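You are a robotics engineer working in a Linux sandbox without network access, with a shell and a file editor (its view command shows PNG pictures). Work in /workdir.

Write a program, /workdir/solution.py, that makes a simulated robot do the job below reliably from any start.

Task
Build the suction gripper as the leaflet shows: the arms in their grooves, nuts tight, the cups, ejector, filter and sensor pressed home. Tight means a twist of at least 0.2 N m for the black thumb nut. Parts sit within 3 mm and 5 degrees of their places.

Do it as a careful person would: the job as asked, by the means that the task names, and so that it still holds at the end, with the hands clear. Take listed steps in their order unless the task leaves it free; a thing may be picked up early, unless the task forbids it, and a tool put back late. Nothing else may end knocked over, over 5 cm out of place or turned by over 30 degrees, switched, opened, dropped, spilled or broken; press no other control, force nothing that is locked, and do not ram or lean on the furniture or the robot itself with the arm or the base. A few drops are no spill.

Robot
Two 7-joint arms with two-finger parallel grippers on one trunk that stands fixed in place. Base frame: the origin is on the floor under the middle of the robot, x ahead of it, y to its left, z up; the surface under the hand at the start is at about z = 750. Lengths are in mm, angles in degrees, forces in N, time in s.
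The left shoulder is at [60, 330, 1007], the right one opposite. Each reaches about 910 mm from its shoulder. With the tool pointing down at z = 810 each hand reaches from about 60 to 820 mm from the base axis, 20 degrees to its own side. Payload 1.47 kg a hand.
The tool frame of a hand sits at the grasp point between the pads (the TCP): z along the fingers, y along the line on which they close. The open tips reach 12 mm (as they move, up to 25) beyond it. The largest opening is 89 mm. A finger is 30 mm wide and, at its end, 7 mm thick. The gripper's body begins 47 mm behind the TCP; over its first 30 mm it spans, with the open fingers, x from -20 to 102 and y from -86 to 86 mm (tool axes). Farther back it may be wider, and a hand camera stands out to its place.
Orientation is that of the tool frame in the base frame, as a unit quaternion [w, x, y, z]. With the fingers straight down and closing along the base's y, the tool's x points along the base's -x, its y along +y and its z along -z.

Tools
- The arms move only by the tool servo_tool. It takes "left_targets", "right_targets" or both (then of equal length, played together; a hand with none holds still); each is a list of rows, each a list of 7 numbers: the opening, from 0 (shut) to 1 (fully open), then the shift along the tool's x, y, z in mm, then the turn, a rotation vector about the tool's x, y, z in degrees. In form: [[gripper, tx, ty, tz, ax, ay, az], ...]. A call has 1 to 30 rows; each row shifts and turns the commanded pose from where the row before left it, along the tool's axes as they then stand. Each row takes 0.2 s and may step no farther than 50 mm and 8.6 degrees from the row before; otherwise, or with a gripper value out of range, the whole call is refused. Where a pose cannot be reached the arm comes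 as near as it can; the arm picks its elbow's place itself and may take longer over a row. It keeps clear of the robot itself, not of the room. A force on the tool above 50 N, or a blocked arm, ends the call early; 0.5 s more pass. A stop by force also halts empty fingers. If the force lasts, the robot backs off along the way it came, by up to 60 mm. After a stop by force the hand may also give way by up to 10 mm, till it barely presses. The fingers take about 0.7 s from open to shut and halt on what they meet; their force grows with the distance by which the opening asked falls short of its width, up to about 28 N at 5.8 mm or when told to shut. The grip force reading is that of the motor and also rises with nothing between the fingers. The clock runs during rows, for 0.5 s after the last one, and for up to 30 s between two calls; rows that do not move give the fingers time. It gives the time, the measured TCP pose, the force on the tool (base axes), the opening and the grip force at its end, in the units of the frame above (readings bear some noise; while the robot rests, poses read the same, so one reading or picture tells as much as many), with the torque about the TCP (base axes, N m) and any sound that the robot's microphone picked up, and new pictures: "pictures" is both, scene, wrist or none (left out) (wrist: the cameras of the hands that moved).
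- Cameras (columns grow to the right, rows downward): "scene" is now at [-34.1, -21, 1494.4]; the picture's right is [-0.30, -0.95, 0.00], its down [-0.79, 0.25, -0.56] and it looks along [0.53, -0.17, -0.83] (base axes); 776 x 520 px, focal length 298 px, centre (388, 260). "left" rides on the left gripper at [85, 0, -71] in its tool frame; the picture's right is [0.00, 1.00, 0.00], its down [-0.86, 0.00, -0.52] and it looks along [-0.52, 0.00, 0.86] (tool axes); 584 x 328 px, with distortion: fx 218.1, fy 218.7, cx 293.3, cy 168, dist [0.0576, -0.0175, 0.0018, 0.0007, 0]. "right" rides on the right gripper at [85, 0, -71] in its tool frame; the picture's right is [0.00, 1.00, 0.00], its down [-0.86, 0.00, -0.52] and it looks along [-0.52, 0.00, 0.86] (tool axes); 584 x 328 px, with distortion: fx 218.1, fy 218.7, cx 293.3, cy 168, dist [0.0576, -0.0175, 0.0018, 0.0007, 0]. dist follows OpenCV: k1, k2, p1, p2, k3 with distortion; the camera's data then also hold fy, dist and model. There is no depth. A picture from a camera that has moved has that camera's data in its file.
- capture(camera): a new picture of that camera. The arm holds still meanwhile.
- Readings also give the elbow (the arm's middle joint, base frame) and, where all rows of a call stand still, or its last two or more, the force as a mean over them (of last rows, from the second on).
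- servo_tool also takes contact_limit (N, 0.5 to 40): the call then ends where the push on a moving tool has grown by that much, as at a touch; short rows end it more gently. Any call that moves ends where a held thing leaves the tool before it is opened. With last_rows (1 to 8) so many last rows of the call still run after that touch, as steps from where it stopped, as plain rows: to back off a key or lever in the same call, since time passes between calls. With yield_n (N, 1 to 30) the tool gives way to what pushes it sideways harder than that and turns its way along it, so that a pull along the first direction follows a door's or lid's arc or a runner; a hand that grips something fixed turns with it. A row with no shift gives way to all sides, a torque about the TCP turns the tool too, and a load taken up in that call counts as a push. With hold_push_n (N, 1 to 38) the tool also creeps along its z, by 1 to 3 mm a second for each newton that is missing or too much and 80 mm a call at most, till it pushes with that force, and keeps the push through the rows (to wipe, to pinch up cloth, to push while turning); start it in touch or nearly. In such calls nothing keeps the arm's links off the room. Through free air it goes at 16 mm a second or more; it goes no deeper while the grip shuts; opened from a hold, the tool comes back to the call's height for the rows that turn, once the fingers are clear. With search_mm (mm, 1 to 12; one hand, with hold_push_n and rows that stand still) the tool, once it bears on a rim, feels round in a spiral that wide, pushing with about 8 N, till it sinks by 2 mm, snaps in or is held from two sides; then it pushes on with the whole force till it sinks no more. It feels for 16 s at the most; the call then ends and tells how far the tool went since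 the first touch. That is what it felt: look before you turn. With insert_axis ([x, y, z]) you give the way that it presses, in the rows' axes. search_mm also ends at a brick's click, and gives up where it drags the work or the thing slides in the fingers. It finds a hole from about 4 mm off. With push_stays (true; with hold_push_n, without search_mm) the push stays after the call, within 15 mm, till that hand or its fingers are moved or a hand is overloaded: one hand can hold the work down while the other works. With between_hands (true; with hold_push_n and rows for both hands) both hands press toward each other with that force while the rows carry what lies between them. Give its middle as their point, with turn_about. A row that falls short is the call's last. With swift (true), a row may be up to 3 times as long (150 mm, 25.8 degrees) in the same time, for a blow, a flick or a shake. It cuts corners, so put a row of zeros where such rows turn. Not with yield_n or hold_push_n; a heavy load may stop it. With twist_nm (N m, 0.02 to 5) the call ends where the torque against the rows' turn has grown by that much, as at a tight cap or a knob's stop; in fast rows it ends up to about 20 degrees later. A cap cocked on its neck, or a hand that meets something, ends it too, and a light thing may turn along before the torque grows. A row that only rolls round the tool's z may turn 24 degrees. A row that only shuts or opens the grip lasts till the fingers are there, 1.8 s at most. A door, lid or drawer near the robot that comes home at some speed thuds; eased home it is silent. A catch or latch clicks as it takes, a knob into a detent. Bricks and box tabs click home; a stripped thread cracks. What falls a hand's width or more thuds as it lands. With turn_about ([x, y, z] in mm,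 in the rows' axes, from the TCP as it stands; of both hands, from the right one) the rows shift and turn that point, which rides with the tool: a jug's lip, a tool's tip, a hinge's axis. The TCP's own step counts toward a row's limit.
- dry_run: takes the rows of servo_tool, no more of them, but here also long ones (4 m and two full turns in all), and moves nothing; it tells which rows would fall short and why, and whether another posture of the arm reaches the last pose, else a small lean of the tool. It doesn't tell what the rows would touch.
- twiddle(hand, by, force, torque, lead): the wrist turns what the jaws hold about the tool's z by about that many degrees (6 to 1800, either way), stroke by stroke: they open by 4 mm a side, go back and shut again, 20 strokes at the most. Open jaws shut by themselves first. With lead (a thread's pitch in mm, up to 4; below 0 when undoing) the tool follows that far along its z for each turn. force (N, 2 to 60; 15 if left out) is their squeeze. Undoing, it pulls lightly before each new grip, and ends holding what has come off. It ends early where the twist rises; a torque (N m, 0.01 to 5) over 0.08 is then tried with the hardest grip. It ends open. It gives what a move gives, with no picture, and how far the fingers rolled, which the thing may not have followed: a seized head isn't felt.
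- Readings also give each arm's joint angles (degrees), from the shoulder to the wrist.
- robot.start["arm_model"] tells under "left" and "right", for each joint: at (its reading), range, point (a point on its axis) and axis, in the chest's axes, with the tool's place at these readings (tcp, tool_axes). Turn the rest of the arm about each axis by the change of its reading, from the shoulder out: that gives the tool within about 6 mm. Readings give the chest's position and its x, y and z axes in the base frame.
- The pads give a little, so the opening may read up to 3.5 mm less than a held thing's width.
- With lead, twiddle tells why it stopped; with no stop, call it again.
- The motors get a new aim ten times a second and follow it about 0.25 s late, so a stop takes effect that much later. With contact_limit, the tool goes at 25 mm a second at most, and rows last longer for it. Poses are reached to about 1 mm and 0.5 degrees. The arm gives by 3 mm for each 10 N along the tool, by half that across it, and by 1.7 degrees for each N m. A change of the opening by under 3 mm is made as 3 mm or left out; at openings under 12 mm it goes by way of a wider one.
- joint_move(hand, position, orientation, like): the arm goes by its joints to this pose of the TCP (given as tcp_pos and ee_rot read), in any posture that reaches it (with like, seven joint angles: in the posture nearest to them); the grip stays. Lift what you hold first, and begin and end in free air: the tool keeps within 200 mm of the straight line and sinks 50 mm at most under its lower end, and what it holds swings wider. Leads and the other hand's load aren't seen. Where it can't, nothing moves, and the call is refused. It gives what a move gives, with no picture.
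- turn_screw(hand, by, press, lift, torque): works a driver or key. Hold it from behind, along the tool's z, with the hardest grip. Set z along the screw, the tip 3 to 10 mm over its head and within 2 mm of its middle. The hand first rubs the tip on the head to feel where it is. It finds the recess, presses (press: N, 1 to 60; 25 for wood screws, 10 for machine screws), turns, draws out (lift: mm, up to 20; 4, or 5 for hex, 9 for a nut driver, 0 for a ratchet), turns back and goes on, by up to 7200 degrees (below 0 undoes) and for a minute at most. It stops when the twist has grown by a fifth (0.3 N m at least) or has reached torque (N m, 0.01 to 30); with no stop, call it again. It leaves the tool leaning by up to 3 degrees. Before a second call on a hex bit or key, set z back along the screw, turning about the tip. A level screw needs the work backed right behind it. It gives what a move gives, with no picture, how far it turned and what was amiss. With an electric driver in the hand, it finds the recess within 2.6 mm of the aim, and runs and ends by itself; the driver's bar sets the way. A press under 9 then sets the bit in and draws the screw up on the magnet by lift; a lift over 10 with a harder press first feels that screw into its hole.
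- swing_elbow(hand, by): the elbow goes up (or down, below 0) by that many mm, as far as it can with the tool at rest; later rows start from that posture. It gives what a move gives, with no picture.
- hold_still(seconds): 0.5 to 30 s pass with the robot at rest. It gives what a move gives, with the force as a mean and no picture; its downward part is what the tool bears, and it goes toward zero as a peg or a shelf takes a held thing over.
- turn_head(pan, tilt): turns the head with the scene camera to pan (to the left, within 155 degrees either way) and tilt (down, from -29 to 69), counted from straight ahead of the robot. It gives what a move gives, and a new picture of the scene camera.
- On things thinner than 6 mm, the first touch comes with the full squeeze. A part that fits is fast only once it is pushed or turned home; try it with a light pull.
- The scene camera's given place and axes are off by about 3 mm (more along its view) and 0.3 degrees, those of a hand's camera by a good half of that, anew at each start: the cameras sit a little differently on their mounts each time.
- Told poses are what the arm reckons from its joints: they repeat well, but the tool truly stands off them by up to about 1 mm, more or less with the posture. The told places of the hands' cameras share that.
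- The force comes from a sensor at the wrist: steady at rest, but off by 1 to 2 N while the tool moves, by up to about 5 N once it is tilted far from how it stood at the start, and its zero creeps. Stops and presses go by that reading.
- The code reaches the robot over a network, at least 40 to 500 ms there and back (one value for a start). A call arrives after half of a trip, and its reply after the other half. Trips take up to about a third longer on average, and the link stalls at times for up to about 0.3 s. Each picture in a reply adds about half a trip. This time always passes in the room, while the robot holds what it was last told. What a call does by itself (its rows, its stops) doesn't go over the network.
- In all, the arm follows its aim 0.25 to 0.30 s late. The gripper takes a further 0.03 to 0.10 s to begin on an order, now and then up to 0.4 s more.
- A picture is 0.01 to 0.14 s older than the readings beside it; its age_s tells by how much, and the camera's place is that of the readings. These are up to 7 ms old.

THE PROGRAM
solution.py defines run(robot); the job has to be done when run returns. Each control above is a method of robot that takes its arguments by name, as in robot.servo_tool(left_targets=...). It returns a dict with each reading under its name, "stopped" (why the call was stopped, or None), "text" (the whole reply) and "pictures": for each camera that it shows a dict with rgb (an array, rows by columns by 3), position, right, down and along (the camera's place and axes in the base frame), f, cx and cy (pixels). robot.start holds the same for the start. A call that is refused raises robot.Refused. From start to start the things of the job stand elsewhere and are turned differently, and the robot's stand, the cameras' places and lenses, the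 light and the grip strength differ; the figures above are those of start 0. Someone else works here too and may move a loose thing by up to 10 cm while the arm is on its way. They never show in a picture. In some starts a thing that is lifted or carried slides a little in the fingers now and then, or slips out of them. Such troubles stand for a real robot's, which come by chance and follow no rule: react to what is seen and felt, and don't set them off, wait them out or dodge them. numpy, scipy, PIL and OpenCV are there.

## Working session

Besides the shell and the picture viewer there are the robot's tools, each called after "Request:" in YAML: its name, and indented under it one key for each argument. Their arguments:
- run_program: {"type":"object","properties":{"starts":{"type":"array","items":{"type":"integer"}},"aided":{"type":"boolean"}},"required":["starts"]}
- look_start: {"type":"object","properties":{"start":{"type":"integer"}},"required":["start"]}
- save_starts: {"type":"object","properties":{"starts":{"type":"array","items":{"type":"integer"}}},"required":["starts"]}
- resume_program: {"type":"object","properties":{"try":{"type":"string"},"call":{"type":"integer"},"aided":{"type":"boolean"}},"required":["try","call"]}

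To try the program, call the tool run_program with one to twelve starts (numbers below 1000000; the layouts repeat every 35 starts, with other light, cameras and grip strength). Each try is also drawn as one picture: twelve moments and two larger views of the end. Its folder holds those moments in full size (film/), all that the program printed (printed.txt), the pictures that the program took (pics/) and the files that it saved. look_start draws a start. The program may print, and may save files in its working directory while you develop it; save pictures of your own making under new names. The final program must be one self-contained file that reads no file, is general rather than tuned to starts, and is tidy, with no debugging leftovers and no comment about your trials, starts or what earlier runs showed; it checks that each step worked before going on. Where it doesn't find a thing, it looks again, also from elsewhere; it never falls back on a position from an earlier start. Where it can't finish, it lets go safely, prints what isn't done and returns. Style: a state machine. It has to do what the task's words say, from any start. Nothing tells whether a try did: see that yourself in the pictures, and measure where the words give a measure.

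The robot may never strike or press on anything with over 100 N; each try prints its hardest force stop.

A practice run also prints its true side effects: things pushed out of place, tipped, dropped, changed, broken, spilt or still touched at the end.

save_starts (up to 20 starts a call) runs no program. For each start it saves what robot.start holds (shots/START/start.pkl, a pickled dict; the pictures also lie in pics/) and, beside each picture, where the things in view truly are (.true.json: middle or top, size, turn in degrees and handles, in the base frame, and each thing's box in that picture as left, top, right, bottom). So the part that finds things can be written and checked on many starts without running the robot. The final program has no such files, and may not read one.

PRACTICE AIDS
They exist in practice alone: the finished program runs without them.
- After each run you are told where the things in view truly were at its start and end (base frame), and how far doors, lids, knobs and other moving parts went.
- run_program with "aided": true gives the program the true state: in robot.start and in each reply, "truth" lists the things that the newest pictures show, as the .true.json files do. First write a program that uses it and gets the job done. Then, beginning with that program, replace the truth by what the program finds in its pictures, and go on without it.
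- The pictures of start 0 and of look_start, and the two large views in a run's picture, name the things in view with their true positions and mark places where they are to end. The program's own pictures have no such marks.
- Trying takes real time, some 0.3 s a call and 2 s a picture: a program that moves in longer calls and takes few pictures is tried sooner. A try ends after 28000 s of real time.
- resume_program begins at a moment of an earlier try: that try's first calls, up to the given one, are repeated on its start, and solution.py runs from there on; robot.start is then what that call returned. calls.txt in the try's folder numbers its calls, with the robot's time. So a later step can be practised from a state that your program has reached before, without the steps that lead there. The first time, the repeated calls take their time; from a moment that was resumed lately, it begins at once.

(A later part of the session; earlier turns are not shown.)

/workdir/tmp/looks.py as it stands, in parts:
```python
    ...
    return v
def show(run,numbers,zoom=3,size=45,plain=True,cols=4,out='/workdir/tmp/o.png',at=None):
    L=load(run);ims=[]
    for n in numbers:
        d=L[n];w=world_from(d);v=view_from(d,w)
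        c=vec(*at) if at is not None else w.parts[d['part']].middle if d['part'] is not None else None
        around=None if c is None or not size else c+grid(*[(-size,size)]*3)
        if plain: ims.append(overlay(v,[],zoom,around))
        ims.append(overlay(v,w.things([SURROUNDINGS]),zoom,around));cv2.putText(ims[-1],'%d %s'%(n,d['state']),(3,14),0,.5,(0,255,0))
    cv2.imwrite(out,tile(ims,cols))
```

Request:
run_program:
  starts: [743,765,767,769,760,766,768,737,747,754,763,764]

```text
start 743: the program ran to its end; ended at 1709 s after 687 calls; force stops 0; side effects: none; picture: runs/022_start743/film.png
truly, at the start (base frame, mm): long silver arm middle [655.0, 200.0, 788.0], turned -90.0 degrees; short black arm middle [655.0, 138.0, 788.0], turned -90.0 degrees; long silver arm middle [655.0, 76.0, 788.0], turned -90.0 degrees; black thumb nut middle [537.0, 142.0, 767.0], turned 74.0 degrees; blue bellows cup middle [792.0, -222.0, 766.0], turned 87.0 degrees; blue bellows cup middle [816.0, -130.0, 771.0], turned -38.0 degrees; black thumb nut middle [478.0, -60.0, 767.0], turned -131.0 degrees; orange flat cup middle [740.0, -429.0, 770.0], turned -166.0 degrees; orange flat cup middle [625.0, -362.0, 770.0], turned 120.0 degrees; black thumb nut middle [477.0, 107.0, 767.0], turned 5.0 degrees; blue bellows cup middle [567.0, -395.0, 774.0], turned 10.0 degrees; blue bellows cup middle [646.0, -477.0, 774.0], turned 163.0 degrees; red ejector middle [752.0, -309.0, 767.0], turned 11.0 degrees; white filter middle [499.0, -266.0, 769.0], turned 0.0 degrees; green vacuum sensor middle [493.0, -362.0, 770.0], turned 97.0 degrees; gripper body middle [640.0, -120.0, 805.0], turned -90.0 degrees
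truly, at the end (base frame, mm): long silver arm middle [639.0, -8.0, 847.0], turned -90.0 degrees; short black arm middle [639.0, -120.0, 847.0], turned -90.0 degrees; long silver arm middle [639.0, -232.0, 847.0], turned -90.0 degrees; black thumb nut middle [640.0, -8.0, 848.0], turned 47.0 degrees; blue bellows cup middle [561.0, -8.0, 877.0], turned -153.0 degrees; blue bellows cup middle [717.0, -8.0, 877.0], turned 118.0 degrees; black thumb nut middle [640.0, -120.0, 848.0], turned -153.0 degrees; orange flat cup middle [589.0, -120.0, 873.0], turned -167.0 degrees; orange flat cup middle [689.0, -120.0, 873.0], turned 121.0 degrees; black thumb nut middle [640.0, -232.0, 848.0], turned -22.0 degrees; blue bellows cup middle [717.0, -233.0, 877.0], turned 11.0 degrees; blue bellows cup middle [561.0, -232.0, 877.0], turned 168.0 degrees; red ejector middle [666.0, -64.0, 849.0], turned -173.0 degrees; white filter middle [614.0, -64.0, 847.0], turned 126.0 degrees; green vacuum sensor middle [640.0, -176.0, 843.0], turned -79.0 degrees; white antistatic t-shirt middle [598.0, -621.0, 793.0], its own corners (two of the hem, then the upper outer ends) [[473.0, -627.0, 759.0], [618.0, -604.0, 752.0], [501.0, -726.0, 753.0], [516.0, -558.0, 751.0]], the middle of its top edge [725.0, -649.0, 763.0], 13% lying open
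The left arm is in place.
The right arm is in place.
The middle arm is in place.
The left nut is in place.
The right nut is in place.
The middle nut is in place.
The far cup of the left arm is in place.
The near cup of the left arm is in place.
The far cup of the right arm is in place.
The near cup of the right arm is in place.
The far cup of the middle arm is in place.
The near cup of the middle arm is in place.
The ejector is in place.
The filter is in place.
The sensor is in place.
The gripper is built.

start 765: the program ran to its end; ended at 1714 s after 705 calls; force stops 0; side effects: none; picture: runs/022_start765/film.png
truly, at the start (base frame, mm): long silver arm middle [656.0, 322.0, 774.0], turned -94.0 degrees; short black arm middle [675.0, 171.0, 786.0], turned -141.0 degrees; long silver arm middle [536.0, 75.0, 780.0], turned 2.0 degrees; black thumb nut middle [430.0, 42.0, 759.0], turned -26.0 degrees; blue bellows cup middle [703.0, -238.0, 774.0], turned -173.0 degrees; blue bellows cup middle [604.0, -244.0, 774.0], turned 161.0 degrees; black thumb nut middle [379.0, -57.0, 759.0], turned -157.0 degrees; orange flat cup middle [602.0, -434.0, 770.0], turned -110.0 degrees; orange flat cup middle [640.0, -342.0, 770.0], turned 176.0 degrees; black thumb nut middle [528.0, -197.0, 767.0], turned -135.0 degrees; blue bellows cup middle [820.0, -384.0, 766.0], turned 100.0 degrees; blue bellows cup middle [660.0, -439.0, 774.0], turned 50.0 degrees; red ejector middle [643.0, -288.0, 767.0], turned 108.0 degrees; white filter middle [337.0, -361.0, 761.0], turned -10.0 degrees; green vacuum sensor middle [519.0, -449.0, 762.0], turned -165.0 degrees; gripper body middle [640.0, -70.0, 805.0], turned -90.0 degrees
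truly, at the end (base frame, mm): long silver arm middle [640.0, -182.0, 847.0], turned -91.0 degrees; short black arm middle [640.0, -70.0, 847.0], turned -91.0 degrees; long silver arm middle [640.0, 42.0, 847.0], turned -90.0 degrees; black thumb nut middle [640.0, 42.0, 848.0], turned -54.0 degrees; blue bellows cup middle [718.0, 42.0, 877.0], turned -170.0 degrees; blue bellows cup middle [562.0, 42.0, 877.0], turned 163.0 degrees; black thumb nut middle [640.0, -182.0, 848.0], turned 171.0 degrees; orange flat cup middle [590.0, -69.0, 873.0], turned -108.0 degrees; orange flat cup middle [690.0, -71.0, 873.0], turned 178.0 degrees; black thumb nut middle [640.0, -70.0, 848.0], turned -57.0 degrees; blue bellows cup middle [718.0, -183.0, 877.0], turned -67.0 degrees; blue bellows cup middle [562.0, -181.0, 877.0], turned 51.0 degrees; red ejector middle [666.0, -14.0, 849.0], turned 171.0 degrees; white filter middle [614.0, -14.0, 848.0], turned -9.0 degrees; green vacuum sensor middle [640.0, -126.0, 843.0], turned -14.0 degrees; white antistatic t-shirt middle [598.0, -571.0, 793.0], its own corners (two of the hem, then the upper outer ends) [[473.0, -577.0, 759.0], [618.0, -554.0, 752.0], [501.0, -676.0, 753.0], [516.0, -508.0, 751.0]], the middle of its top edge [725.0, -599.0, 763.0], 13% lying open
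The left arm is in place.
The right arm is in place.
The middle arm is in place.
The left nut is in place.
The right nut is in place.
The middle nut is in place.
The far cup of the left arm is in place.
The near cup of the left arm is in place.
The far cup of the right arm is in place.
The near cup of the right arm is in place.
The far cup of the middle arm is in place.
The near cup of the middle arm is in place.
The ejector is in place.
The filter is in place.
The sensor is in place.
The gripper is built.

start 767: the program ran to its end; ended at 1892 s after 735 calls; force stops 0; side effects: none; picture: runs/022_start767/film.png
truly, at the start (base frame, mm): long silver arm middle [671.0, 238.0, 780.0], turned -80.0 degrees; short black arm middle [674.0, 88.0, 768.0], turned 95.0 degrees; long silver arm middle [729.0, 48.0, 780.0], turned -84.0 degrees; black thumb nut middle [495.0, -6.0, 767.0], turned -166.0 degrees; blue bellows cup middle [798.0, -351.0, 766.0], turned -32.0 degrees; blue bellows cup middle [783.0, -145.0, 766.0], turned -178.0 degrees; black thumb nut middle [457.0, 128.0, 767.0], turned 134.0 degrees; orange flat cup middle [650.0, -399.0, 770.0], turned 155.0 degrees; orange flat cup middle [771.0, -507.0, 762.0], turned -91.0 degrees; black thumb nut middle [491.0, -58.0, 767.0], turned 39.0 degrees; blue bellows cup middle [576.0, -475.0, 774.0], turned -96.0 degrees; blue bellows cup middle [648.0, -474.0, 774.0], turned -58.0 degrees; red ejector middle [726.0, -169.0, 767.0], turned 178.0 degrees; white filter middle [416.0, -260.0, 761.0], turned 43.0 degrees; green vacuum sensor middle [458.0, -511.0, 767.0], turned -109.0 degrees; gripper body middle [640.0, -120.0, 805.0], turned -90.0 degrees
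truly, at the end (base frame, mm): long silver arm middle [641.0, -232.0, 847.0], turned -90.0 degrees; short black arm middle [640.0, -120.0, 847.0], turned 90.0 degrees; long silver arm middle [639.0, -8.0, 847.0], turned -90.0 degrees; black thumb nut middle [640.0, -232.0, 848.0], turned 164.0 degrees; blue bellows cup middle [560.0, -8.0, 877.0], turned -20.0 degrees; blue bellows cup middle [717.0, -7.0, 877.0], turned -177.0 degrees; black thumb nut middle [639.0, -8.0, 848.0], turned 102.0 degrees; orange flat cup middle [690.0, -120.0, 873.0], turned 161.0 degrees; orange flat cup middle [590.0, -120.0, 873.0], turned -91.0 degrees; black thumb nut middle [640.0, -120.0, 848.0], turned 13.0 degrees; blue bellows cup middle [563.0, -232.0, 877.0], turned -91.0 degrees; blue bellows cup middle [718.0, -231.0, 877.0], turned -67.0 degrees; red ejector middle [666.0, -64.0, 849.0], turned -128.0 degrees; white filter middle [613.0, -64.0, 848.0], turned 158.0 degrees; green vacuum sensor middle [640.0, -176.0, 843.0], turned 114.0 degrees; white antistatic t-shirt middle [598.0, -621.0, 793.0], its own corners (two of the hem, then the upper outer ends) [[473.0, -627.0, 759.0], [618.0, -604.0, 752.0], [501.0, -726.0, 753.0], [516.0, -558.0, 751.0]], the middle of its top edge [725.0, -649.0, 763.0], 13% lying open
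the fingers met something 9 mm short of the ejector.
The ejector is not where it was.
The left arm is in place.
The right arm is in place.
The middle arm is in place.
The left nut is in place.
The right nut is in place.
The middle nut is in place.
The far cup of the left arm is in place.
The near cup of the left arm is in place.
The far cup of the right arm is in place.
The near cup of the right arm is in place.
The far cup of the middle arm is in place.
The near cup of the middle arm is in place.
The ejector is in place.
The filter is in place.
the right arm was stopped on its way: stopped (right hand): the held thing left the tool; the commanded pose is now the measured one.
The sensor is in place.
The gripper is built.

start 769: the program ran to its end; ended at 1542 s after 662 calls; force stops 0; side effects: none; picture: runs/022_start769/film.png
truly, at the start (base frame, mm): long silver arm middle [625.0, 202.0, 788.0], turned 83.0 degrees; short black arm middle [721.0, 94.0, 768.0], turned 129.0 degrees; long silver arm middle [546.0, 77.0, 780.0], turned -2.0 degrees; black thumb nut middle [486.0, -24.0, 767.0], turned 57.0 degrees; blue bellows cup middle [667.0, -304.0, 774.0], turned 151.0 degrees; blue bellows cup middle [790.0, -244.0, 766.0], turned 17.0 degrees; black thumb nut middle [440.0, 73.0, 761.0], turned -110.0 degrees; orange flat cup middle [754.0, -374.0, 770.0], turned 180.0 degrees; orange flat cup middle [584.0, -425.0, 770.0], turned 54.0 degrees; black thumb nut middle [432.0, -251.0, 759.0], turned 1.0 degrees; blue bellows cup middle [699.0, -462.0, 774.0], turned -92.0 degrees; blue bellows cup middle [644.0, -367.0, 774.0], turned -71.0 degrees; red ejector middle [584.0, -330.0, 767.0], turned -64.0 degrees; white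 filter middle [338.0, -464.0, 761.0], turned 15.0 degrees; green vacuum sensor middle [480.0, -371.0, 770.0], turned 13.0 degrees; gripper body middle [640.0, -120.0, 805.0], turned -90.0 degrees
truly, at the end (base frame, mm): long silver arm middle [638.0, -232.0, 847.0], turned 89.0 degrees; short black arm middle [640.0, -121.0, 847.0], turned 89.0 degrees; long silver arm middle [641.0, -9.0, 847.0], turned -91.0 degrees; black thumb nut middle [638.0, -233.0, 848.0], turned 33.0 degrees; blue bellows cup middle [563.0, -7.0, 877.0], turned 145.0 degrees; blue bellows cup middle [719.0, -10.0, 877.0], turned 14.0 degrees; black thumb nut middle [640.0, -9.0, 848.0], turned 45.0 degrees; orange flat cup middle [690.0, -122.0, 873.0], turned 179.0 degrees; orange flat cup middle [590.0, -120.0, 873.0], turned 51.0 degrees; black thumb nut middle [639.0, -121.0, 848.0], turned -15.0 degrees; blue bellows cup middle [560.0, -231.0, 877.0], turned -86.0 degrees; blue bellows cup middle [716.0, -234.0, 877.0], turned -78.0 degrees; red ejector middle [666.0, -65.0, 849.0], turned -173.0 degrees; white filter middle [614.0, -65.0, 848.0], turned 11.0 degrees; green vacuum sensor middle [639.0, -176.0, 843.0], turned -68.0 degrees; white antistatic t-shirt middle [598.0, -621.0, 793.0], its own corners (two of the hem, then the upper outer ends) [[473.0, -627.0, 759.0], [618.0, -604.0, 752.0], [501.0, -726.0, 753.0], [516.0, -558.0, 751.0]], the middle of its top edge [725.0, -649.0, 763.0], 13% lying open
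The left arm is in place.
The right arm is in place.
The middle arm is in place.
The left nut is in place.
The right nut is in place.
The middle nut is in place.
The far cup of the left arm is in place.
The near cup of the left arm is in place.
The far cup of the right arm is in place.
The near cup of the right arm is in place.
The far cup of the middle arm is in place.
The near cup of the middle arm is in place.
The ejector is in place.
The filter is in place.
The sensor is in place.
The gripper is built.

start 760: the program ran to its end; ended at 1636 s after 712 calls; force stops 0; side effects: none; picture: runs/022_start760/film.png
truly, at the start (base frame, mm): long silver arm middle [633.0, 319.0, 783.0], turned -118.0 degrees; short black arm middle [620.0, 233.0, 788.0], turned -86.0 degrees; long silver arm middle [655.0, 176.0, 788.0], turned -90.0 degrees; black thumb nut middle [485.0, 162.0, 767.0], turned -121.0 degrees; blue bellows cup middle [631.0, -192.0, 774.0], turned -43.0 degrees; blue bellows cup middle [762.0, -96.0, 774.0], turned 44.0 degrees; black thumb nut middle [389.0, -16.0, 759.0], turned 85.0 degrees; orange flat cup middle [731.0, -290.0, 770.0], turned -124.0 degrees; orange flat cup middle [601.0, -314.0, 770.0], turned -133.0 degrees; black thumb nut middle [417.0, 111.0, 759.0], turned 28.0 degrees; blue bellows cup middle [789.0, -314.0, 766.0], turned -13.0 degrees; blue bellows cup middle [673.0, -299.0, 774.0], turned -150.0 degrees; red ejector middle [855.0, -252.0, 759.0], turned -7.0 degrees; white filter middle [515.0, -37.0, 769.0], turned 71.0 degrees; green vacuum sensor middle [524.0, -387.0, 770.0], turned -131.0 degrees; white antistatic t-shirt middle [598.0, -521.0, 793.0], its own corners (two of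 the hem, then the upper outer ends) [[473.0, -527.0, 759.0], [618.0, -504.0, 752.0], [501.0, -626.0, 753.0], [516.0, -458.0, 751.0]], the middle of its top edge [725.0, -549.0, 763.0], 13% lying open
truly, at the end (base frame, mm): long silver arm middle [640.0, 92.0, 847.0], turned 90.0 degrees; short black arm middle [640.0, -20.0, 847.0], turned -90.0 degrees; long silver arm middle [640.0, -132.0, 847.0], turned 90.0 degrees; black thumb nut middle [640.0, 92.0, 848.0], turned -151.0 degrees; blue bellows cup middle [718.0, 91.0, 877.0], turned -79.0 degrees; blue bellows cup middle [718.0, -132.0, 877.0], turned -89.0 degrees; black thumb nut middle [640.0, -20.0, 848.0], turned 49.0 degrees; orange flat cup middle [690.0, -20.0, 874.0], turned -118.0 degrees; orange flat cup middle [590.0, -20.0, 873.0], turned -80.0 degrees; black thumb nut middle [640.0, -132.0, 848.0], turned -31.0 degrees; blue bellows cup middle [562.0, -132.0, 877.0], turned -5.0 degrees; blue bellows cup middle [562.0, 92.0, 877.0], turned -152.0 degrees; red ejector middle [666.0, 36.0, 849.0], turned 24.0 degrees; white filter middle [614.0, 36.0, 847.0], turned 137.0 degrees; green vacuum sensor middle [640.0, -76.0, 843.0], turned 48.0 degrees; white antistatic t-shirt middle [598.0, -521.0, 793.0], its own corners (two of the hem, then the upper outer ends) [[473.0, -527.0, 759.0], [618.0, -504.0, 752.0], [501.0, -626.0, 753.0], [516.0, -458.0, 751.0]], the middle of its top edge [725.0, -549.0, 763.0], 13% lying open
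The left arm is in place.
The right arm is in place.
The middle arm is in place.
The left nut is in place.
The right nut is in place.
The middle nut is in place.
The far cup of the left arm is in place.
The near cup of the left arm is in place.
The far cup of the right arm is in place.
The near cup of the right arm is in place.
The far cup of the middle arm is in place.
the orange cup has turned in the fingers.
The near cup of the middle arm is in place.
The ejector is in place.
The filter is in place.
The sensor is in place.
The gripper is built.

start 766: the program ran to its end; ended at 1648 s after 688 calls; force stops 0; side effects: none; picture: runs/022_start766/film.png
truly, at the start (base frame, mm): long silver arm middle [591.0, 274.0, 772.0], turned 90.0 degrees; short black arm middle [700.0, 118.0, 788.0], turned -171.0 degrees; long silver arm middle [743.0, -202.0, 780.0], turned -3.0 degrees; black thumb nut middle [461.0, 161.0, 767.0], turned 37.0 degrees; blue bellows cup middle [798.0, -292.0, 766.0], turned -65.0 degrees; blue bellows cup middle [602.0, -323.0, 774.0], turned -70.0 degrees; black thumb nut middle [523.0, -116.0, 767.0], turned -100.0 degrees; orange flat cup middle [744.0, -377.0, 770.0], turned 25.0 degrees; orange flat cup middle [666.0, -425.0, 770.0], turned 65.0 degrees; black thumb nut middle [465.0, 83.0, 767.0], turned 129.0 degrees; blue bellows cup middle [790.0, -500.0, 766.0], turned 50.0 degrees; blue bellows cup middle [594.0, -415.0, 774.0], turned 176.0 degrees; red ejector middle [575.0, -280.0, 767.0], turned 11.0 degrees; white filter middle [485.0, -180.0, 769.0], turned -165.0 degrees; green vacuum sensor middle [521.0, -238.0, 770.0], turned 50.0 degrees; white antistatic t-shirt middle [598.0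, -621.0, 793.0], its own corners (two of the hem, then the upper outer ends) [[473.0, -627.0, 759.0], [618.0, -604.0, 752.0], [501.0, -726.0, 753.0], [516.0, -558.0, 751.0]], the middle of its top edge [725.0, -649.0, 763.0], 13% lying open
truly, at the end (base frame, mm): long silver arm middle [641.0, -8.0, 847.0], turned 91.0 degrees; short black arm middle [640.0, -120.0, 847.0], turned -90.0 degrees; long silver arm middle [640.0, -232.0, 847.0], turned -90.0 degrees; black thumb nut middle [640.0, -8.0, 848.0], turned 16.0 degrees; blue bellows cup middle [719.0, -7.0, 877.0], turned -60.0 degrees; blue bellows cup middle [563.0, -9.0, 877.0], turned -57.0 degrees; black thumb nut middle [640.0, -120.0, 848.0], turned -136.0 degrees; orange flat cup middle [690.0, -120.0, 874.0], turned 24.0 degrees; orange flat cup middle [590.0, -120.0, 873.0], turned 71.0 degrees; black thumb nut middle [640.0, -232.0, 848.0], turned 99.0 degrees; blue bellows cup middle [562.0, -232.0, 877.0], turned 61.0 degrees; blue bellows cup middle [718.0, -231.0, 877.0], turned -180.0 degrees; red ejector middle [666.0, -64.0, 849.0], turned -172.0 degrees; white filter middle [614.0, -64.0, 848.0], turned 112.0 degrees; green vacuum sensor middle [640.0, -176.0, 843.0], turned -65.0 degrees; white antistatic t-shirt middle [598.0, -621.0, 793.0], its own corners (two of the hem, then the upper outer ends) [[473.0, -627.0, 759.0], [618.0, -604.0, 752.0], [501.0, -726.0, 753.0], [516.0, -558.0, 751.0]], the middle of its top edge [725.0, -649.0, 763.0], 13% lying open
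The left arm is in place.
The right arm is in place.
The middle arm is in place.
The left nut is in place.
The right nut is in place.
The middle nut is in place.
The far cup of the left arm is in place.
The blue cup is not where it was.
The near cup of the left arm is in place.
The far cup of the right arm is in place.
The near cup of the right arm is in place.
The far cup of the middle arm is in place.
The near cup of the middle arm is in place.
The ejector is in place.
The filter is in place.
The sensor is in place.
The gripper is built.

start 768: the program ran to its end; ended at 1802 s after 751 calls; force stops 0; side effects: none; picture: runs/022_start768/film.png
truly, at the start (base frame, mm): long silver arm middle [663.0, 269.0, 786.0], turned -100.0 degrees; short black arm middle [655.0, 188.0, 788.0], turned -90.0 degrees; long silver arm middle [645.0, 72.0, 768.0], turned 94.0 degrees; black thumb nut middle [430.0, 108.0, 759.0], turned -47.0 degrees; blue bellows cup middle [816.0, -105.0, 771.0], turned -168.0 degrees; blue bellows cup middle [789.0, -267.0, 766.0], turned -51.0 degrees; black thumb nut middle [525.0, -62.0, 767.0], turned 91.0 degrees; orange flat cup middle [657.0, -431.0, 770.0], turned -115.0 degrees; orange flat cup middle [694.0, -340.0, 770.0], turned 85.0 degrees; black thumb nut middle [365.0, 146.0, 759.0], turned -144.0 degrees; blue bellows cup middle [748.0, -327.0, 774.0], turned 128.0 degrees; blue bellows cup middle [602.0, -369.0, 774.0], turned 29.0 degrees; red ejector middle [546.0, -147.0, 767.0], turned -26.0 degrees; white filter middle [505.0, -172.0, 769.0], turned 109.0 degrees; green vacuum sensor middle [506.0, -426.0, 770.0], turned -172.0 degrees; gripper body middle [640.0, -70.0, 805.0],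 turned -90.0 degrees
truly, at the end (base frame, mm): long silver arm middle [640.0, 42.0, 847.0], turned -90.0 degrees; short black arm middle [639.0, -70.0, 847.0], turned -90.0 degrees; long silver arm middle [639.0, -182.0, 847.0], turned -90.0 degrees; black thumb nut middle [639.0, -182.0, 848.0], turned -68.0 degrees; blue bellows cup middle [718.0, 42.0, 877.0], turned -75.0 degrees; blue bellows cup middle [562.0, 42.0, 877.0], turned -52.0 degrees; black thumb nut middle [640.0, -70.0, 848.0], turned 59.0 degrees; orange flat cup middle [589.0, -70.0, 873.0], turned -113.0 degrees; orange flat cup middle [689.0, -70.0, 874.0], turned 87.0 degrees; black thumb nut middle [640.0, 42.0, 848.0], turned -161.0 degrees; blue bellows cup middle [717.0, -182.0, 877.0], turned 130.0 degrees; blue bellows cup middle [561.0, -183.0, 877.0], turned 33.0 degrees; red ejector middle [666.0, -14.0, 849.0], turned -158.0 degrees; white filter middle [614.0, -14.0, 848.0], turned 122.0 degrees; green vacuum sensor middle [639.0, -126.0, 843.0], turned 105.0 degrees; white antistatic t-shirt middle [598.0, -571.0, 793.0], its own corners (two of the hem, then the upper outer ends) [[473.0, -577.0, 759.0], [618.0, -554.0, 752.0], [501.0, -676.0, 753.0], [516.0, -508.0, 751.0]], the middle of its top edge [725.0, -599.0, 763.0], 13% lying open
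The left arm is in place.
The long arm is not where it was.
The right arm is in place.
The middle arm is in place.
The left nut is in place.
The right nut is in place.
The middle nut is in place.
The far cup of the left arm is in place.
The near cup of the left arm is in place.
The far cup of the right arm is in place.
The near cup of the right arm is in place.
The far cup of the middle arm is in place.
The near cup of the middle arm is in place.
The ejector is in place.
The filter is in place.
The sensor is in place.
The gripper is built.

start 737: the program ran to its end; ended at 1799 s after 782 calls; force stops 0; side effects: none; picture: runs/022_start737/film.png
truly, at the start (base frame, mm): long silver arm middle [620.0, 176.0, 783.0], turned -118.0 degrees; short black arm middle [655.0, 88.0, 788.0], turned -90.0 degrees; long silver arm middle [630.0, 8.0, 787.0], turned 79.0 degrees; black thumb nut middle [491.0, -107.0, 767.0], turned 125.0 degrees; blue bellows cup middle [760.0, -334.0, 774.0], turned 103.0 degrees; blue bellows cup middle [591.0, -347.0, 774.0], turned -85.0 degrees; black thumb nut middle [432.0, -217.0, 759.0], turned -40.0 degrees; orange flat cup middle [692.0, -468.0, 770.0], turned 134.0 degrees; orange flat cup middle [599.0, -522.0, 770.0], turned -73.0 degrees; black thumb nut middle [484.0, -6.0, 767.0], turned -173.0 degrees; blue bellows cup middle [749.0, -512.0, 774.0], turned -81.0 degrees; blue bellows cup middle [584.0, -421.0, 774.0], turned -67.0 degrees; red ejector middle [751.0, -389.0, 767.0], turned 77.0 degrees; white filter middle [495.0, -378.0, 769.0], turned -163.0 degrees; green vacuum sensor middle [519.0, -305.0, 770.0], turned -16.0 degrees; gripper body middle [640.0, -170.0, 805.0],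 turned -90.0 degrees
truly, at the end (base frame, mm): long silver arm middle [640.0, -58.0, 847.0], turned 90.0 degrees; short black arm middle [639.0, -170.0, 847.0], turned -90.0 degrees; long silver arm middle [640.0, -282.0, 847.0], turned 90.0 degrees; black thumb nut middle [640.0, -282.0, 848.0], turned 96.0 degrees; blue bellows cup middle [718.0, -58.0, 877.0], turned 94.0 degrees; blue bellows cup middle [562.0, -59.0, 877.0], turned -75.0 degrees; black thumb nut middle [640.0, -170.0, 848.0], turned -70.0 degrees; orange flat cup middle [689.0, -170.0, 873.0], turned 177.0 degrees; orange flat cup middle [589.0, -170.0, 874.0], turned -76.0 degrees; black thumb nut middle [639.0, -58.0, 848.0], turned 154.0 degrees; blue bellows cup middle [562.0, -281.0, 877.0], turned -86.0 degrees; blue bellows cup middle [718.0, -282.0, 877.0], turned -69.0 degrees; red ejector middle [666.0, -114.0, 849.0], turned -157.0 degrees; white filter middle [614.0, -114.0, 848.0], turned -53.0 degrees; green vacuum sensor middle [640.0, -226.0, 843.0], turned -113.0 degrees; white antistatic t-shirt middle [598.0, -671.0, 793.0], its own corners (two of the hem, then the upper outer ends) [[473.0, -677.0, 759.0], [618.0, -654.0, 752.0], [501.0, -776.0, 753.0], [516.0, -608.0, 751.0]], the middle of its top edge [725.0, -699.0, 763.0], 13% lying open
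The left arm is in place.
The right arm is in place.
The middle arm is in place.
The left nut is in place.
The right nut is in place.
The middle nut is in place.
The far cup of the left arm is in place.
The near cup of the left arm is in place.
The far cup of the right arm is in place.
The near cup of the right arm is in place.
the orange cup has turned in the fingers.
The far cup of the middle arm is in place.
The near cup of the middle arm is in place.
The ejector is in place.
the right hand was held back.
The filter is not where it was.
The filter is not where it was.
The filter is not where it was.
the filter has turned in the fingers.
the filter met nothing at its place.
The filter is in place.
The sensor is in place.
The gripper is built.

start 747: the program ran to its end; ended at 1572 s after 690 calls; force stops 0; side effects: none; picture: runs/022_start747/film.png
truly, at the start (base frame, mm): long silver arm middle [655.0, 300.0, 788.0], turned -90.0 degrees; short black arm middle [691.0, 228.0, 788.0], turned -92.0 degrees; long silver arm middle [655.0, 176.0, 788.0], turned -90.0 degrees; black thumb nut middle [310.0, 75.0, 759.0], turned -175.0 degrees; blue bellows cup middle [784.0, -126.0, 766.0], turned -39.0 degrees; blue bellows cup middle [739.0, -60.0, 774.0], turned 141.0 degrees; black thumb nut middle [484.0, 38.0, 767.0], turned 38.0 degrees; orange flat cup middle [673.0, -260.0, 770.0], turned 96.0 degrees; orange flat cup middle [597.0, -385.0, 770.0], turned -88.0 degrees; black thumb nut middle [435.0, 298.0, 763.0], turned 93.0 degrees; blue bellows cup middle [775.0, -408.0, 766.0], turned -53.0 degrees; blue bellows cup middle [821.0, -340.0, 766.0], turned -139.0 degrees; red ejector middle [579.0, -194.0, 767.0],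 turned 58.0 degrees; white filter middle [479.0, -421.0, 761.0], turned -70.0 degrees; green vacuum sensor middle [505.0, -180.0, 770.0], turned -18.0 degrees; gripper body middle [640.0, -20.0, 805.0], turned -90.0 degrees
truly, at the end (base frame, mm): long silver arm middle [640.0, -132.0, 847.0], turned -90.0 degrees; short black arm middle [640.0, -20.0, 847.0], turned -90.0 degrees; long silver arm middle [640.0, 92.0, 847.0], turned -90.0 degrees; black thumb nut middle [640.0, -132.0, 848.0], turned 163.0 degrees; blue bellows cup middle [717.0, 92.0, 877.0], turned -134.0 degrees; blue bellows cup middle [562.0, 92.0, 877.0], turned -109.0 degrees; black thumb nut middle [640.0, -20.0, 848.0], turned 9.0 degrees; orange flat cup middle [690.0, -20.0, 874.0], turned 99.0 degrees; orange flat cup middle [590.0, -20.0, 873.0], turned -80.0 degrees; black thumb nut middle [640.0, 92.0, 848.0], turned -40.0 degrees; blue bellows cup middle [562.0, -133.0, 877.0], turned -51.0 degrees; blue bellows cup middle [718.0, -132.0, 877.0], turned -5.0 degrees; red ejector middle [666.0, 36.0, 849.0], turned -157.0 degrees; white filter middle [614.0, 36.0, 848.0], turned -46.0 degrees; green vacuum sensor middle [640.0, -76.0, 843.0], turned -107.0 degrees; white antistatic t-shirt middle [598.0, -521.0, 793.0], its own corners (two of the hem, then the upper outer ends) [[473.0, -527.0, 759.0], [618.0, -504.0, 752.0], [501.0, -626.0, 753.0], [516.0, -458.0, 751.0]], the middle of its top edge [725.0, -549.0, 763.0], 13% lying open
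The left arm is in place.
The right arm is in place.
The middle arm is in place.
The left nut is in place.
The right nut is in place.
The middle nut is in place.
The far cup of the left arm is in place.
The near cup of the left arm is in place.
The far cup of the right arm is in place.
The near cup of the right arm is in place.
The far cup of the middle arm is in place.
The near cup of the middle arm is in place.
The ejector is in place.
The filter is in place.
The sensor is in place.
The gripper is built.

start 754: the program ran to its end; ended at 1869 s after 709 calls; force stops 0; side effects: none; picture: runs/022_start754/film.png
truly, at the start (base frame, mm): long silver arm middle [632.0, 395.0, 780.0], turned -103.0 degrees; short black arm middle [674.0, 320.0, 780.0], turned 75.0 degrees; long silver arm middle [655.0, 226.0, 788.0], turned -90.0 degrees; black thumb nut middle [473.0, 287.0, 767.0], turned 49.0 degrees; blue bellows cup middle [754.0, -183.0, 774.0], turned -14.0 degrees; blue bellows cup middle [817.0, -74.0, 771.0], turned -118.0 degrees; black thumb nut middle [435.0, 181.0, 759.0], turned 42.0 degrees; orange flat cup middle [787.0, -264.0, 762.0], turned 98.0 degrees; orange flat cup middle [673.0, -215.0, 770.0], turned -104.0 degrees; black thumb nut middle [453.0, 120.0, 767.0], turned -61.0 degrees; blue bellows cup middle [557.0, -320.0, 774.0], turned 137.0 degrees; blue bellows cup middle [758.0, -355.0, 766.0], turned 71.0 degrees; red ejector middle [655.0, -152.0, 767.0], turned -39.0 degrees; white filter middle [336.0, -126.0, 761.0], turned 9.0 degrees; green vacuum sensor middle [458.0, -320.0, 770.0], turned -174.0 degrees; gripper body middle [640.0, 30.0, 805.0], turned -90.0 degrees
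truly, at the end (base frame, mm): long silver arm middle [639.0, 142.0, 847.0], turned -90.0 degrees; short black arm middle [639.0, 30.0, 847.0], turned 90.0 degrees; long silver arm middle [639.0, -82.0, 847.0], turned 90.0 degrees; black thumb nut middle [640.0, 142.0, 848.0], turned 28.0 degrees; blue bellows cup middle [717.0, 142.0, 877.0], turned -36.0 degrees; blue bellows cup middle [561.0, 142.0, 877.0], turned 4.0 degrees; black thumb nut middle [640.0, -82.0, 848.0], turned 9.0 degrees; orange flat cup middle [589.0, 30.0, 874.0], turned 98.0 degrees; orange flat cup middle [689.0, 30.0, 874.0], turned -99.0 degrees; black thumb nut middle [640.0, 30.0, 848.0], turned -78.0 degrees; blue bellows cup middle [717.0, -82.0, 877.0], turned 160.0 degrees; blue bellows cup middle [561.0, -82.0, 877.0], turned 74.0 degrees; red ejector middle [666.0, 86.0, 849.0], turned 174.0 degrees; white filter middle [614.0, 86.0, 848.0], turned 24.0 degrees; green vacuum sensor middle [639.0, -26.0, 843.0], turned -96.0 degrees; white antistatic t-shirt middle [598.0, -471.0, 793.0], its own corners (two of the hem, then the upper outer ends) [[473.0, -477.0, 759.0], [618.0, -454.0, 752.0], [501.0, -576.0, 753.0], [516.0, -408.0, 751.0]], the middle of its top edge [725.0, -499.0, 763.0], 13% lying open
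the fingers met something 3 mm short of the blue cup.
the left hand was held back.
The left arm is in place.
The right arm is in place.
The middle arm is in place.
The left nut is in place.
The right nut is in place.
The middle nut is in place.
the blue cup is not in the fingers.
The far cup of the left arm is in place.
The near cup of the left arm is in place.
The far cup of the right arm is in place.
The near cup of the right arm is in place.
The far cup of the middle arm is in place.
The near cup of the middle arm is in place.
The ejector is in place.
The filter is in place.
The sensor is in place.
The gripper is built.

start 763: the program ran to its end; ended at 1807 s after 788 calls; force stops 0; side effects: none; picture: runs/022_start763/film.png
truly, at the start (base frame, mm): long silver arm middle [630.0, 342.0, 783.0], turned 83.0 degrees; short black arm middle [598.0, 285.0, 788.0], turned -88.0 degrees; long silver arm middle [762.0, 152.0, 780.0], turned -6.0 degrees; black thumb nut middle [438.0, 87.0, 759.0], turned -93.0 degrees; blue bellows cup middle [787.0, -219.0, 766.0], turned -171.0 degrees; blue bellows cup middle [575.0, -236.0, 774.0], turned 76.0 degrees; black thumb nut middle [431.0, -5.0, 759.0], turned -21.0 degrees; orange flat cup middle [738.0, -283.0, 770.0], turned -152.0 degrees; orange flat cup middle [598.0, -294.0, 770.0], turned 37.0 degrees; black thumb nut middle [518.0, 223.0, 767.0], turned 68.0 degrees; blue bellows cup middle [727.0, -372.0, 774.0], turned -69.0 degrees; blue bellows cup middle [674.0, -362.0, 774.0], turned 82.0 degrees; red ejector middle [732.0, -73.0, 767.0], turned -78.0 degrees; white filter middle [490.0, -39.0, 769.0], turned -148.0 degrees; green vacuum sensor middle [536.0, -175.0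, 770.0], turned -70.0 degrees; gripper body middle [640.0, -20.0, 805.0], turned -90.0 degrees
truly, at the end (base frame, mm): long silver arm middle [640.0, 92.0, 847.0], turned -90.0 degrees; short black arm middle [639.0, -20.0, 847.0], turned -90.0 degrees; long silver arm middle [639.0, -132.0, 847.0], turned 90.0 degrees; black thumb nut middle [639.0, -132.0, 848.0], turned -136.0 degrees; blue bellows cup middle [718.0, 91.0, 877.0], turned -168.0 degrees; blue bellows cup middle [562.0, 91.0, 877.0], turned 82.0 degrees; black thumb nut middle [639.0, -20.0, 848.0], turned -50.0 degrees; orange flat cup middle [689.0, -20.0, 874.0], turned -151.0 degrees; orange flat cup middle [589.0, -20.0, 873.0], turned 77.0 degrees; black thumb nut middle [640.0, 92.0, 848.0], turned 44.0 degrees; blue bellows cup middle [561.0, -132.0, 877.0], turned -68.0 degrees; blue bellows cup middle [717.0, -133.0, 877.0], turned 82.0 degrees; red ejector middle [666.0, 36.0, 849.0], turned -176.0 degrees; white filter middle [614.0, 36.0, 848.0], turned -167.0 degrees; green vacuum sensor middle [639.0, -76.0, 843.0], turned 99.0 degrees; white antistatic t-shirt middle [598.0, -521.0, 793.0], its own corners (two of the hem, then the upper outer ends) [[473.0, -527.0, 759.0], [618.0, -504.0, 752.0], [501.0, -626.0, 753.0], [516.0, -458.0, 751.0]], the middle of its top edge [725.0, -549.0, 763.0], 13% lying open
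The left arm is in place.
The right arm is in place.
The middle arm is in place.
The left nut is in place.
The right nut is in place.
The middle nut is in place.
The far cup of the left arm is in place.
The near cup of the left arm is in place.
The far cup of the right arm is in place.
The near cup of the right arm is in place.
The far cup of the middle arm is in place.
the orange cup has turned in the fingers.
The near cup of the middle arm is in place.
The ejector is in place.
the filter did not go in.
The filter is in place.
The sensor is in place.
The gripper is built.

start 764: the program ran to its end; ended at 1552 s after 683 calls; force stops 0; side effects: none; picture: runs/022_start764/film.png
truly, at the start (base frame, mm): long silver arm middle [717.0, 286.0, 780.0], turned 84.0 degrees; short black arm middle [705.0, 188.0, 788.0], turned -90.0 degrees; long silver arm middle [705.0, 126.0, 788.0], turned -90.0 degrees; black thumb nut middle [592.0, 260.0, 767.0], turned 72.0 degrees; blue bellows cup middle [850.0, -99.0, 766.0], turned -20.0 degrees; blue bellows cup middle [867.0, -154.0, 771.0], turned -52.0 degrees; black thumb nut middle [457.0, -90.0, 759.0], turned 107.0 degrees; orange flat cup middle [654.0, -308.0, 770.0], turned -174.0 degrees; orange flat cup middle [842.0, -322.0, 762.0], turned -91.0 degrees; black thumb nut middle [529.0, -80.0, 767.0], turned 36.0 degrees; blue bellows cup middle [611.0, -424.0, 774.0], turned 47.0 degrees; blue bellows cup middle [684.0, -376.0, 774.0], turned 173.0 degrees; red ejector middle [760.0, -279.0, 767.0], turned -53.0 degrees; white filter middle [519.0, -255.0, 769.0], turned 143.0 degrees; green vacuum sensor middle [371.0, -169.0, 762.0], turned 10.0 degrees; gripper body middle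 [690.0, -70.0, 805.0], turned -90.0 degrees
truly, at the end (base frame, mm): long silver arm middle [689.0, 42.0, 847.0], turned 90.0 degrees; short black arm middle [689.0, -70.0, 847.0], turned -90.0 degrees; long silver arm middle [691.0, -182.0, 847.0], turned -90.0 degrees; black thumb nut middle [689.0, 42.0, 848.0], turned 51.0 degrees; blue bellows cup middle [767.0, 42.0, 877.0], turned -3.0 degrees; blue bellows cup middle [611.0, 42.0, 877.0], turned -69.0 degrees; black thumb nut middle [690.0, -70.0, 848.0], turned 84.0 degrees; orange flat cup middle [739.0, -70.0, 873.0], turned -178.0 degrees; orange flat cup middle [639.0, -70.0, 873.0], turned -94.0 degrees; black thumb nut middle [690.0, -182.0, 848.0], turned -1.0 degrees; blue bellows cup middle [613.0, -182.0, 877.0], turned 39.0 degrees; blue bellows cup middle [769.0, -182.0, 877.0], turned -176.0 degrees; red ejector middle [716.0, -14.0, 849.0], turned 172.0 degrees; white filter middle [664.0, -14.0, 848.0], turned 166.0 degrees; green vacuum sensor middle [690.0, -126.0, 843.0], turned 21.0 degrees
The left arm is in place.
The right arm is in place.
The middle arm is in place.
The left nut is in place.
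The right nut is in place.
The middle nut is in place.
The far cup of the left arm is in place.
The near cup of the left arm is in place.
The far cup of the right arm is in place.
The near cup of the right arm is in place.
The far cup of the middle arm is in place.
The near cup of the middle arm is in place.
The ejector is in place.
The filter is in place.
The sensor is in place.
The gripper is built.
```

```bash
cd /workdir; ls runs/022_start737 runs/022_start737/film; grep -i twiddle runs/022_start737/calls.txt | cut -c1-260; head -c 600 runs/022_start737/calls.txt
```

```text
runs/022_start737:
calls.txt
film
film.png
pics
printed.txt
solution.py

runs/022_start737/film:
00_0s.png
01_41s.png
02_93s.png
03_140s.png
04_197s.png
05_276s.png
06_461s.png
07_738s.png
08_1095s.png
09_1421s.png
10_1582s.png
11_1799s.png
172 365.6 s twiddle
173 426.2 s twiddle
174 461.2 s twiddle
222 588.0 s twiddle
223 656.0 s twiddle
224 700.6 s twiddle
273 826.8 s twiddle
274 886.6 s twiddle
275 920.4 s twiddle
1 4.1 s joint_move
2 9.7 s joint_move
3 9.8 s capture
4 11.7 s joint_move
5 11.8 s capture
6 15.9 s joint_move
7 17.6 s joint_move
8 17.8 s capture
9 21.1 s joint_move
10 21.2 s capture
11 23.0 s joint_move
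12 23.2 s capture
13 24.6 s joint_move
14 26.9 s joint_move
15 29.8 s joint_move
16 30.0 s capture
17 35.7 s joint_move
18 35.8 s capture
19 38.6 s joint_move
20 38.8 s capture
21 40.9 s joint_move
22 41.0 s capture
23 42.8 s joint_move
24 43.0 s capture
25 75.0 s joint_move
26 78.2 s joint_move
27 80.2 s servo_tool
28 80.4 s capture
29 82.8 s servo_tool
30 85.5 s servo_tool
31 87.6 s servo
```

View /workdir/runs/022_start737/film.png

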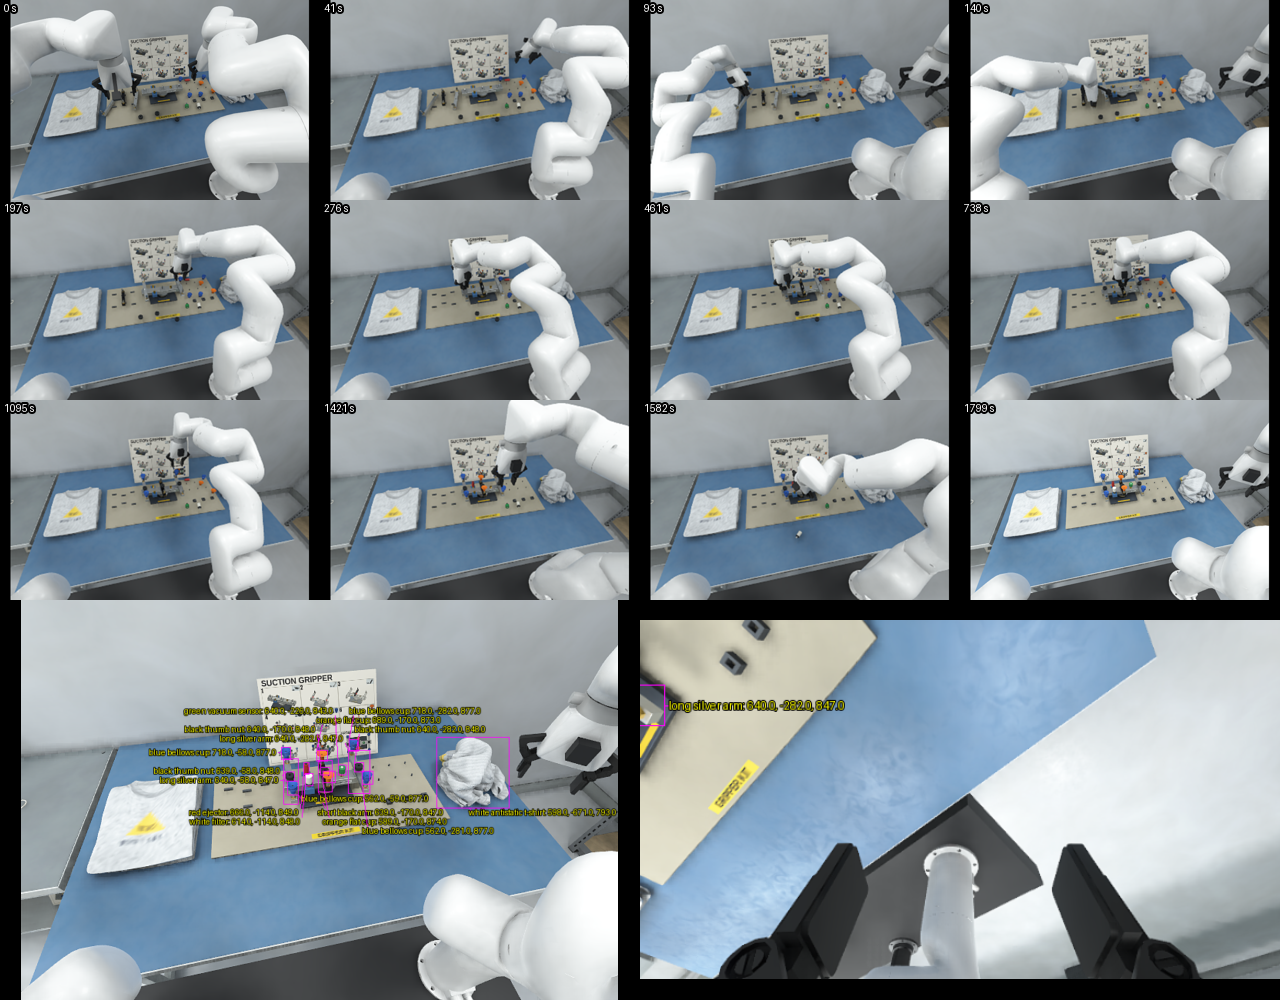

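```bash
cd /workdir; ls runs/022_start737/pics | tail -8; cat > tmp/ends.py <<'E'
import sys,glob,cv2,numpy as np
run=sys.argv[1];k=int(sys.argv[2]) if len(sys.argv)>2 else -2
ims=[]
for d in sorted(glob.glob(f'runs/{run}_start*')):
    p=sorted(glob.glob(d+'/pics/*.png'))[k]
    im=cv2.imread(p);h,w=im.shape[:2]
    im=im[20:260,w//2-160:w//2+160]
    im=cv2.resize(im,None,fx=1.25,fy=1.25,interpolation=cv2.INTER_CUBIC)
    cv2.putText(im,d[-3:] if len(d.split('start')[1])==3 else d.split('start')[1],(4,18),0,0.6,(0,0,255),2);ims.append(im)
while len(ims)%4: ims.append(0*ims[0])
cv2.imwrite('tmp/o.png',np.vstack([np.hstack(ims[i:i+4]) for i in range(0,len(ims),4)]))
E
python tmp/ends.py 022 -2 && echo ok
```

```text
827_right.json
827_right.png
829_right.json
829_right.png
831_right.json
831_right.png
834_right.json
834_right.png
ok
```

View /workdir/tmp/o.png

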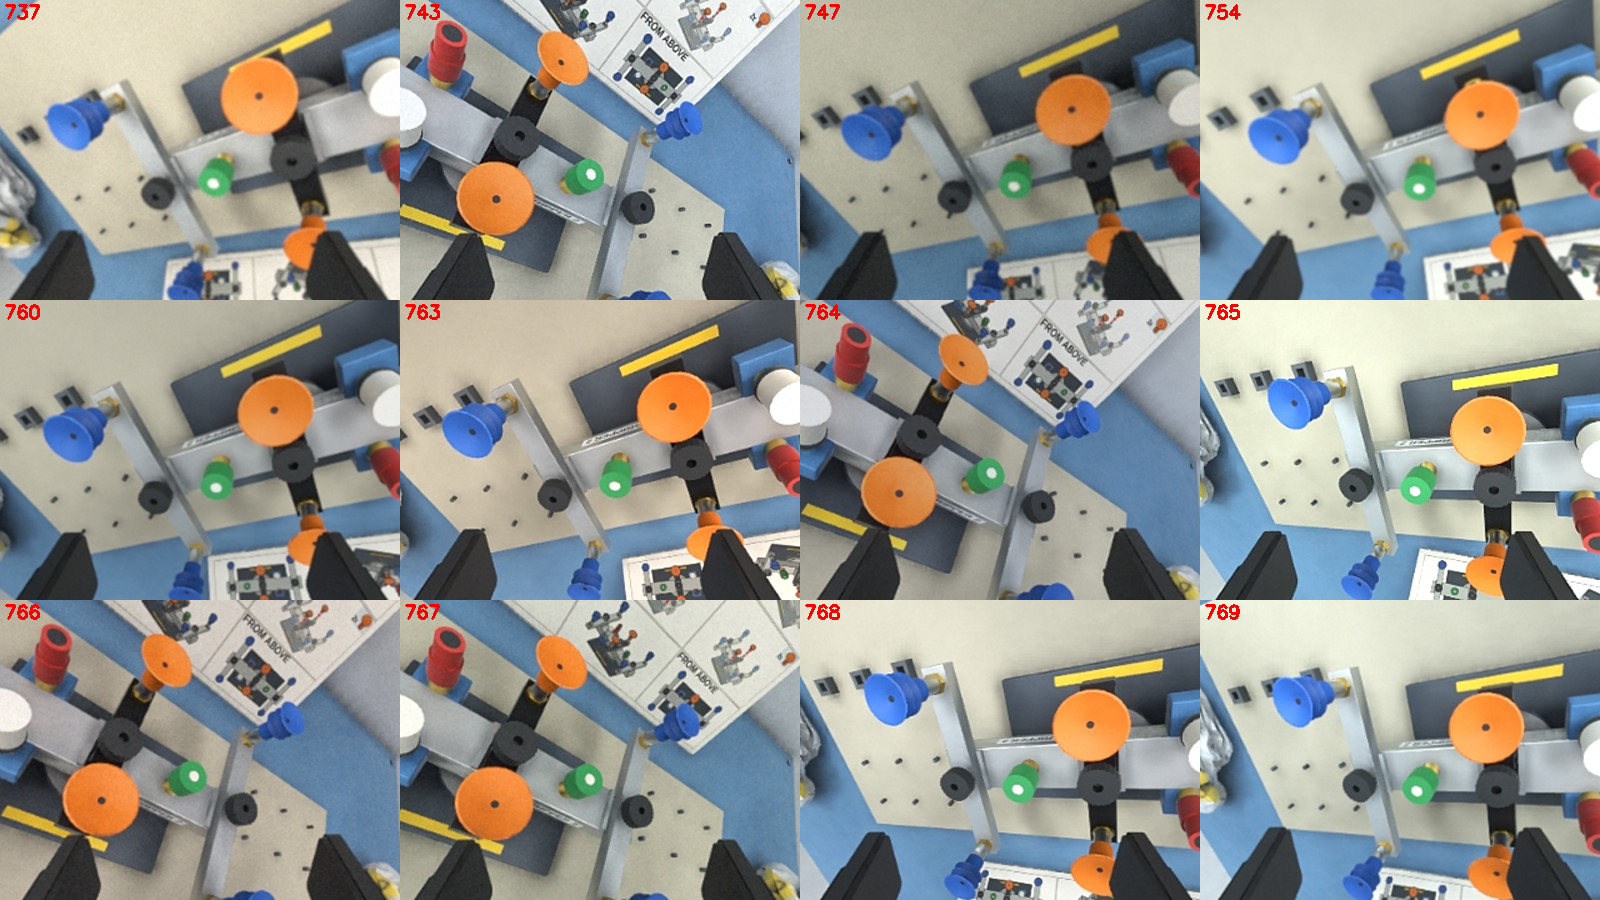

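```bash
cd /workdir; cat runs/022_start737/pics/827_right.json | head -30; awk '$2>1380' runs/022_start737/calls.txt | grep capture | awk '{printf "%s:%s ",$1,$2}'; echo; ls runs/022_start737/pics/*.png | xargs -n1 basename | tail -52 | tr '\n' ' '; grep -c capture runs/022_start737/calls.txt; ls runs/022_start737/pics/*.png | wc -l
```

```text
{"position": [538.0, -19.7, 1022.8], "right": [0.4087, 0.8955, -0.1765], "down": [0.777, -0.2399, 0.582], "along": [0.4789, -0.375, -0.7938], "f": 218.1, "cx": 293.3, "cy": 168.0, "fy": 218.7, "dist": [0.0576, -0.0175, 0.0018, 0.0007, 0], "model": "radial", "age_s": 0.028}574:1382.6 579:1397.3 593:1425.7 596:1432.3 600:1444.2 604:1450.5 606:1453.0 609:1463.7 613:1470.1 615:1472.7 618:1483.5 622:1489.5 624:1492.1 627:1502.5 629:1504.5 636:1515.9 640:1521.5 642:1523.4 645:1527.9 648:1531.8 650:1533.3 652:1534.7 668:1575.6 671:1582.9 675:1591.4 677:1596.9 680:1611.4 687:1622.7 689:1625.7 697:1645.0 704:1656.7 708:1667.8 710:1669.6 712:1671.0 727:1700.5 732:1708.9 738:1723.3 745:1735.2 749:1742.1 751:1744.0 753:1745.4 767:1767.4 771:1772.5 773:1776.6 775:1781.5 777:1786.5 780:1791.1 
591_left.png 593_left.png 595_left.png 597_left.png 619_left.png 623_left.png 628_right.png 643_right.png 646_right.png 650_right.png 654_right.png 656_right.png 659_right.png 663_right.png 665_right.png 668_right.png 672_right.png 674_right.png 678_right.png 680_right.png 687_right.png 691_right.png 693_right.png 696_right.png 699_right.png 701_right.png 703_right.png 719_right.png 723_right.png 727_left.png 729_left.png 732_left.png 739_left.png 741_left.png 749_left.png 756_left.png 761_left.png 763_left.png 765_left.png 780_left.png 785_left.png 791_right.png 798_right.png 802_right.png 804_right.png 806_right.png 821_right.png 825_right.png 827_right.png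 829_right.png 831_right.png 834_right.png 175
178
```

```bash
cd /workdir; cat > tmp/seq.py <<'E'
import sys,glob,cv2,numpy as np
d='runs/'+sys.argv[1];a,b=int(sys.argv[2]),int(sys.argv[3]);z=float(sys.argv[4]) if len(sys.argv)>4 else 0.55;cols=int(sys.argv[5]) if len(sys.argv)>5 else 5
P=sorted(glob.glob(d+'/pics/*.png'));P=[p for p in P if not p.split('/')[-1].startswith('000')]
C=[l.split() for l in open(d+'/calls.txt') if 'capture' in l]
ims=[]
for p,c in zip(P,C):
    if a<=int(c[0])<=b:
        im=cv2.resize(cv2.imread(p),None,fx=z,fy=z,interpolation=cv2.INTER_AREA if z<1 else cv2.INTER_CUBIC)
        cv2.putText(im,'#%s %ss %s'%(c[0],c[1],p.split('_')[-1][0]),(4,14),0,0.45,(0,0,255),1);ims.append(im)
while len(ims)%cols: ims.append(0*ims[0])
cv2.imwrite('tmp/o.png',np.vstack([np.hstack(ims[i:i+cols]) for i in range(0,len(ims),cols)]))
E
python tmp/seq.py 022_start737 593 712 && echo ok
```

```text
ok
```

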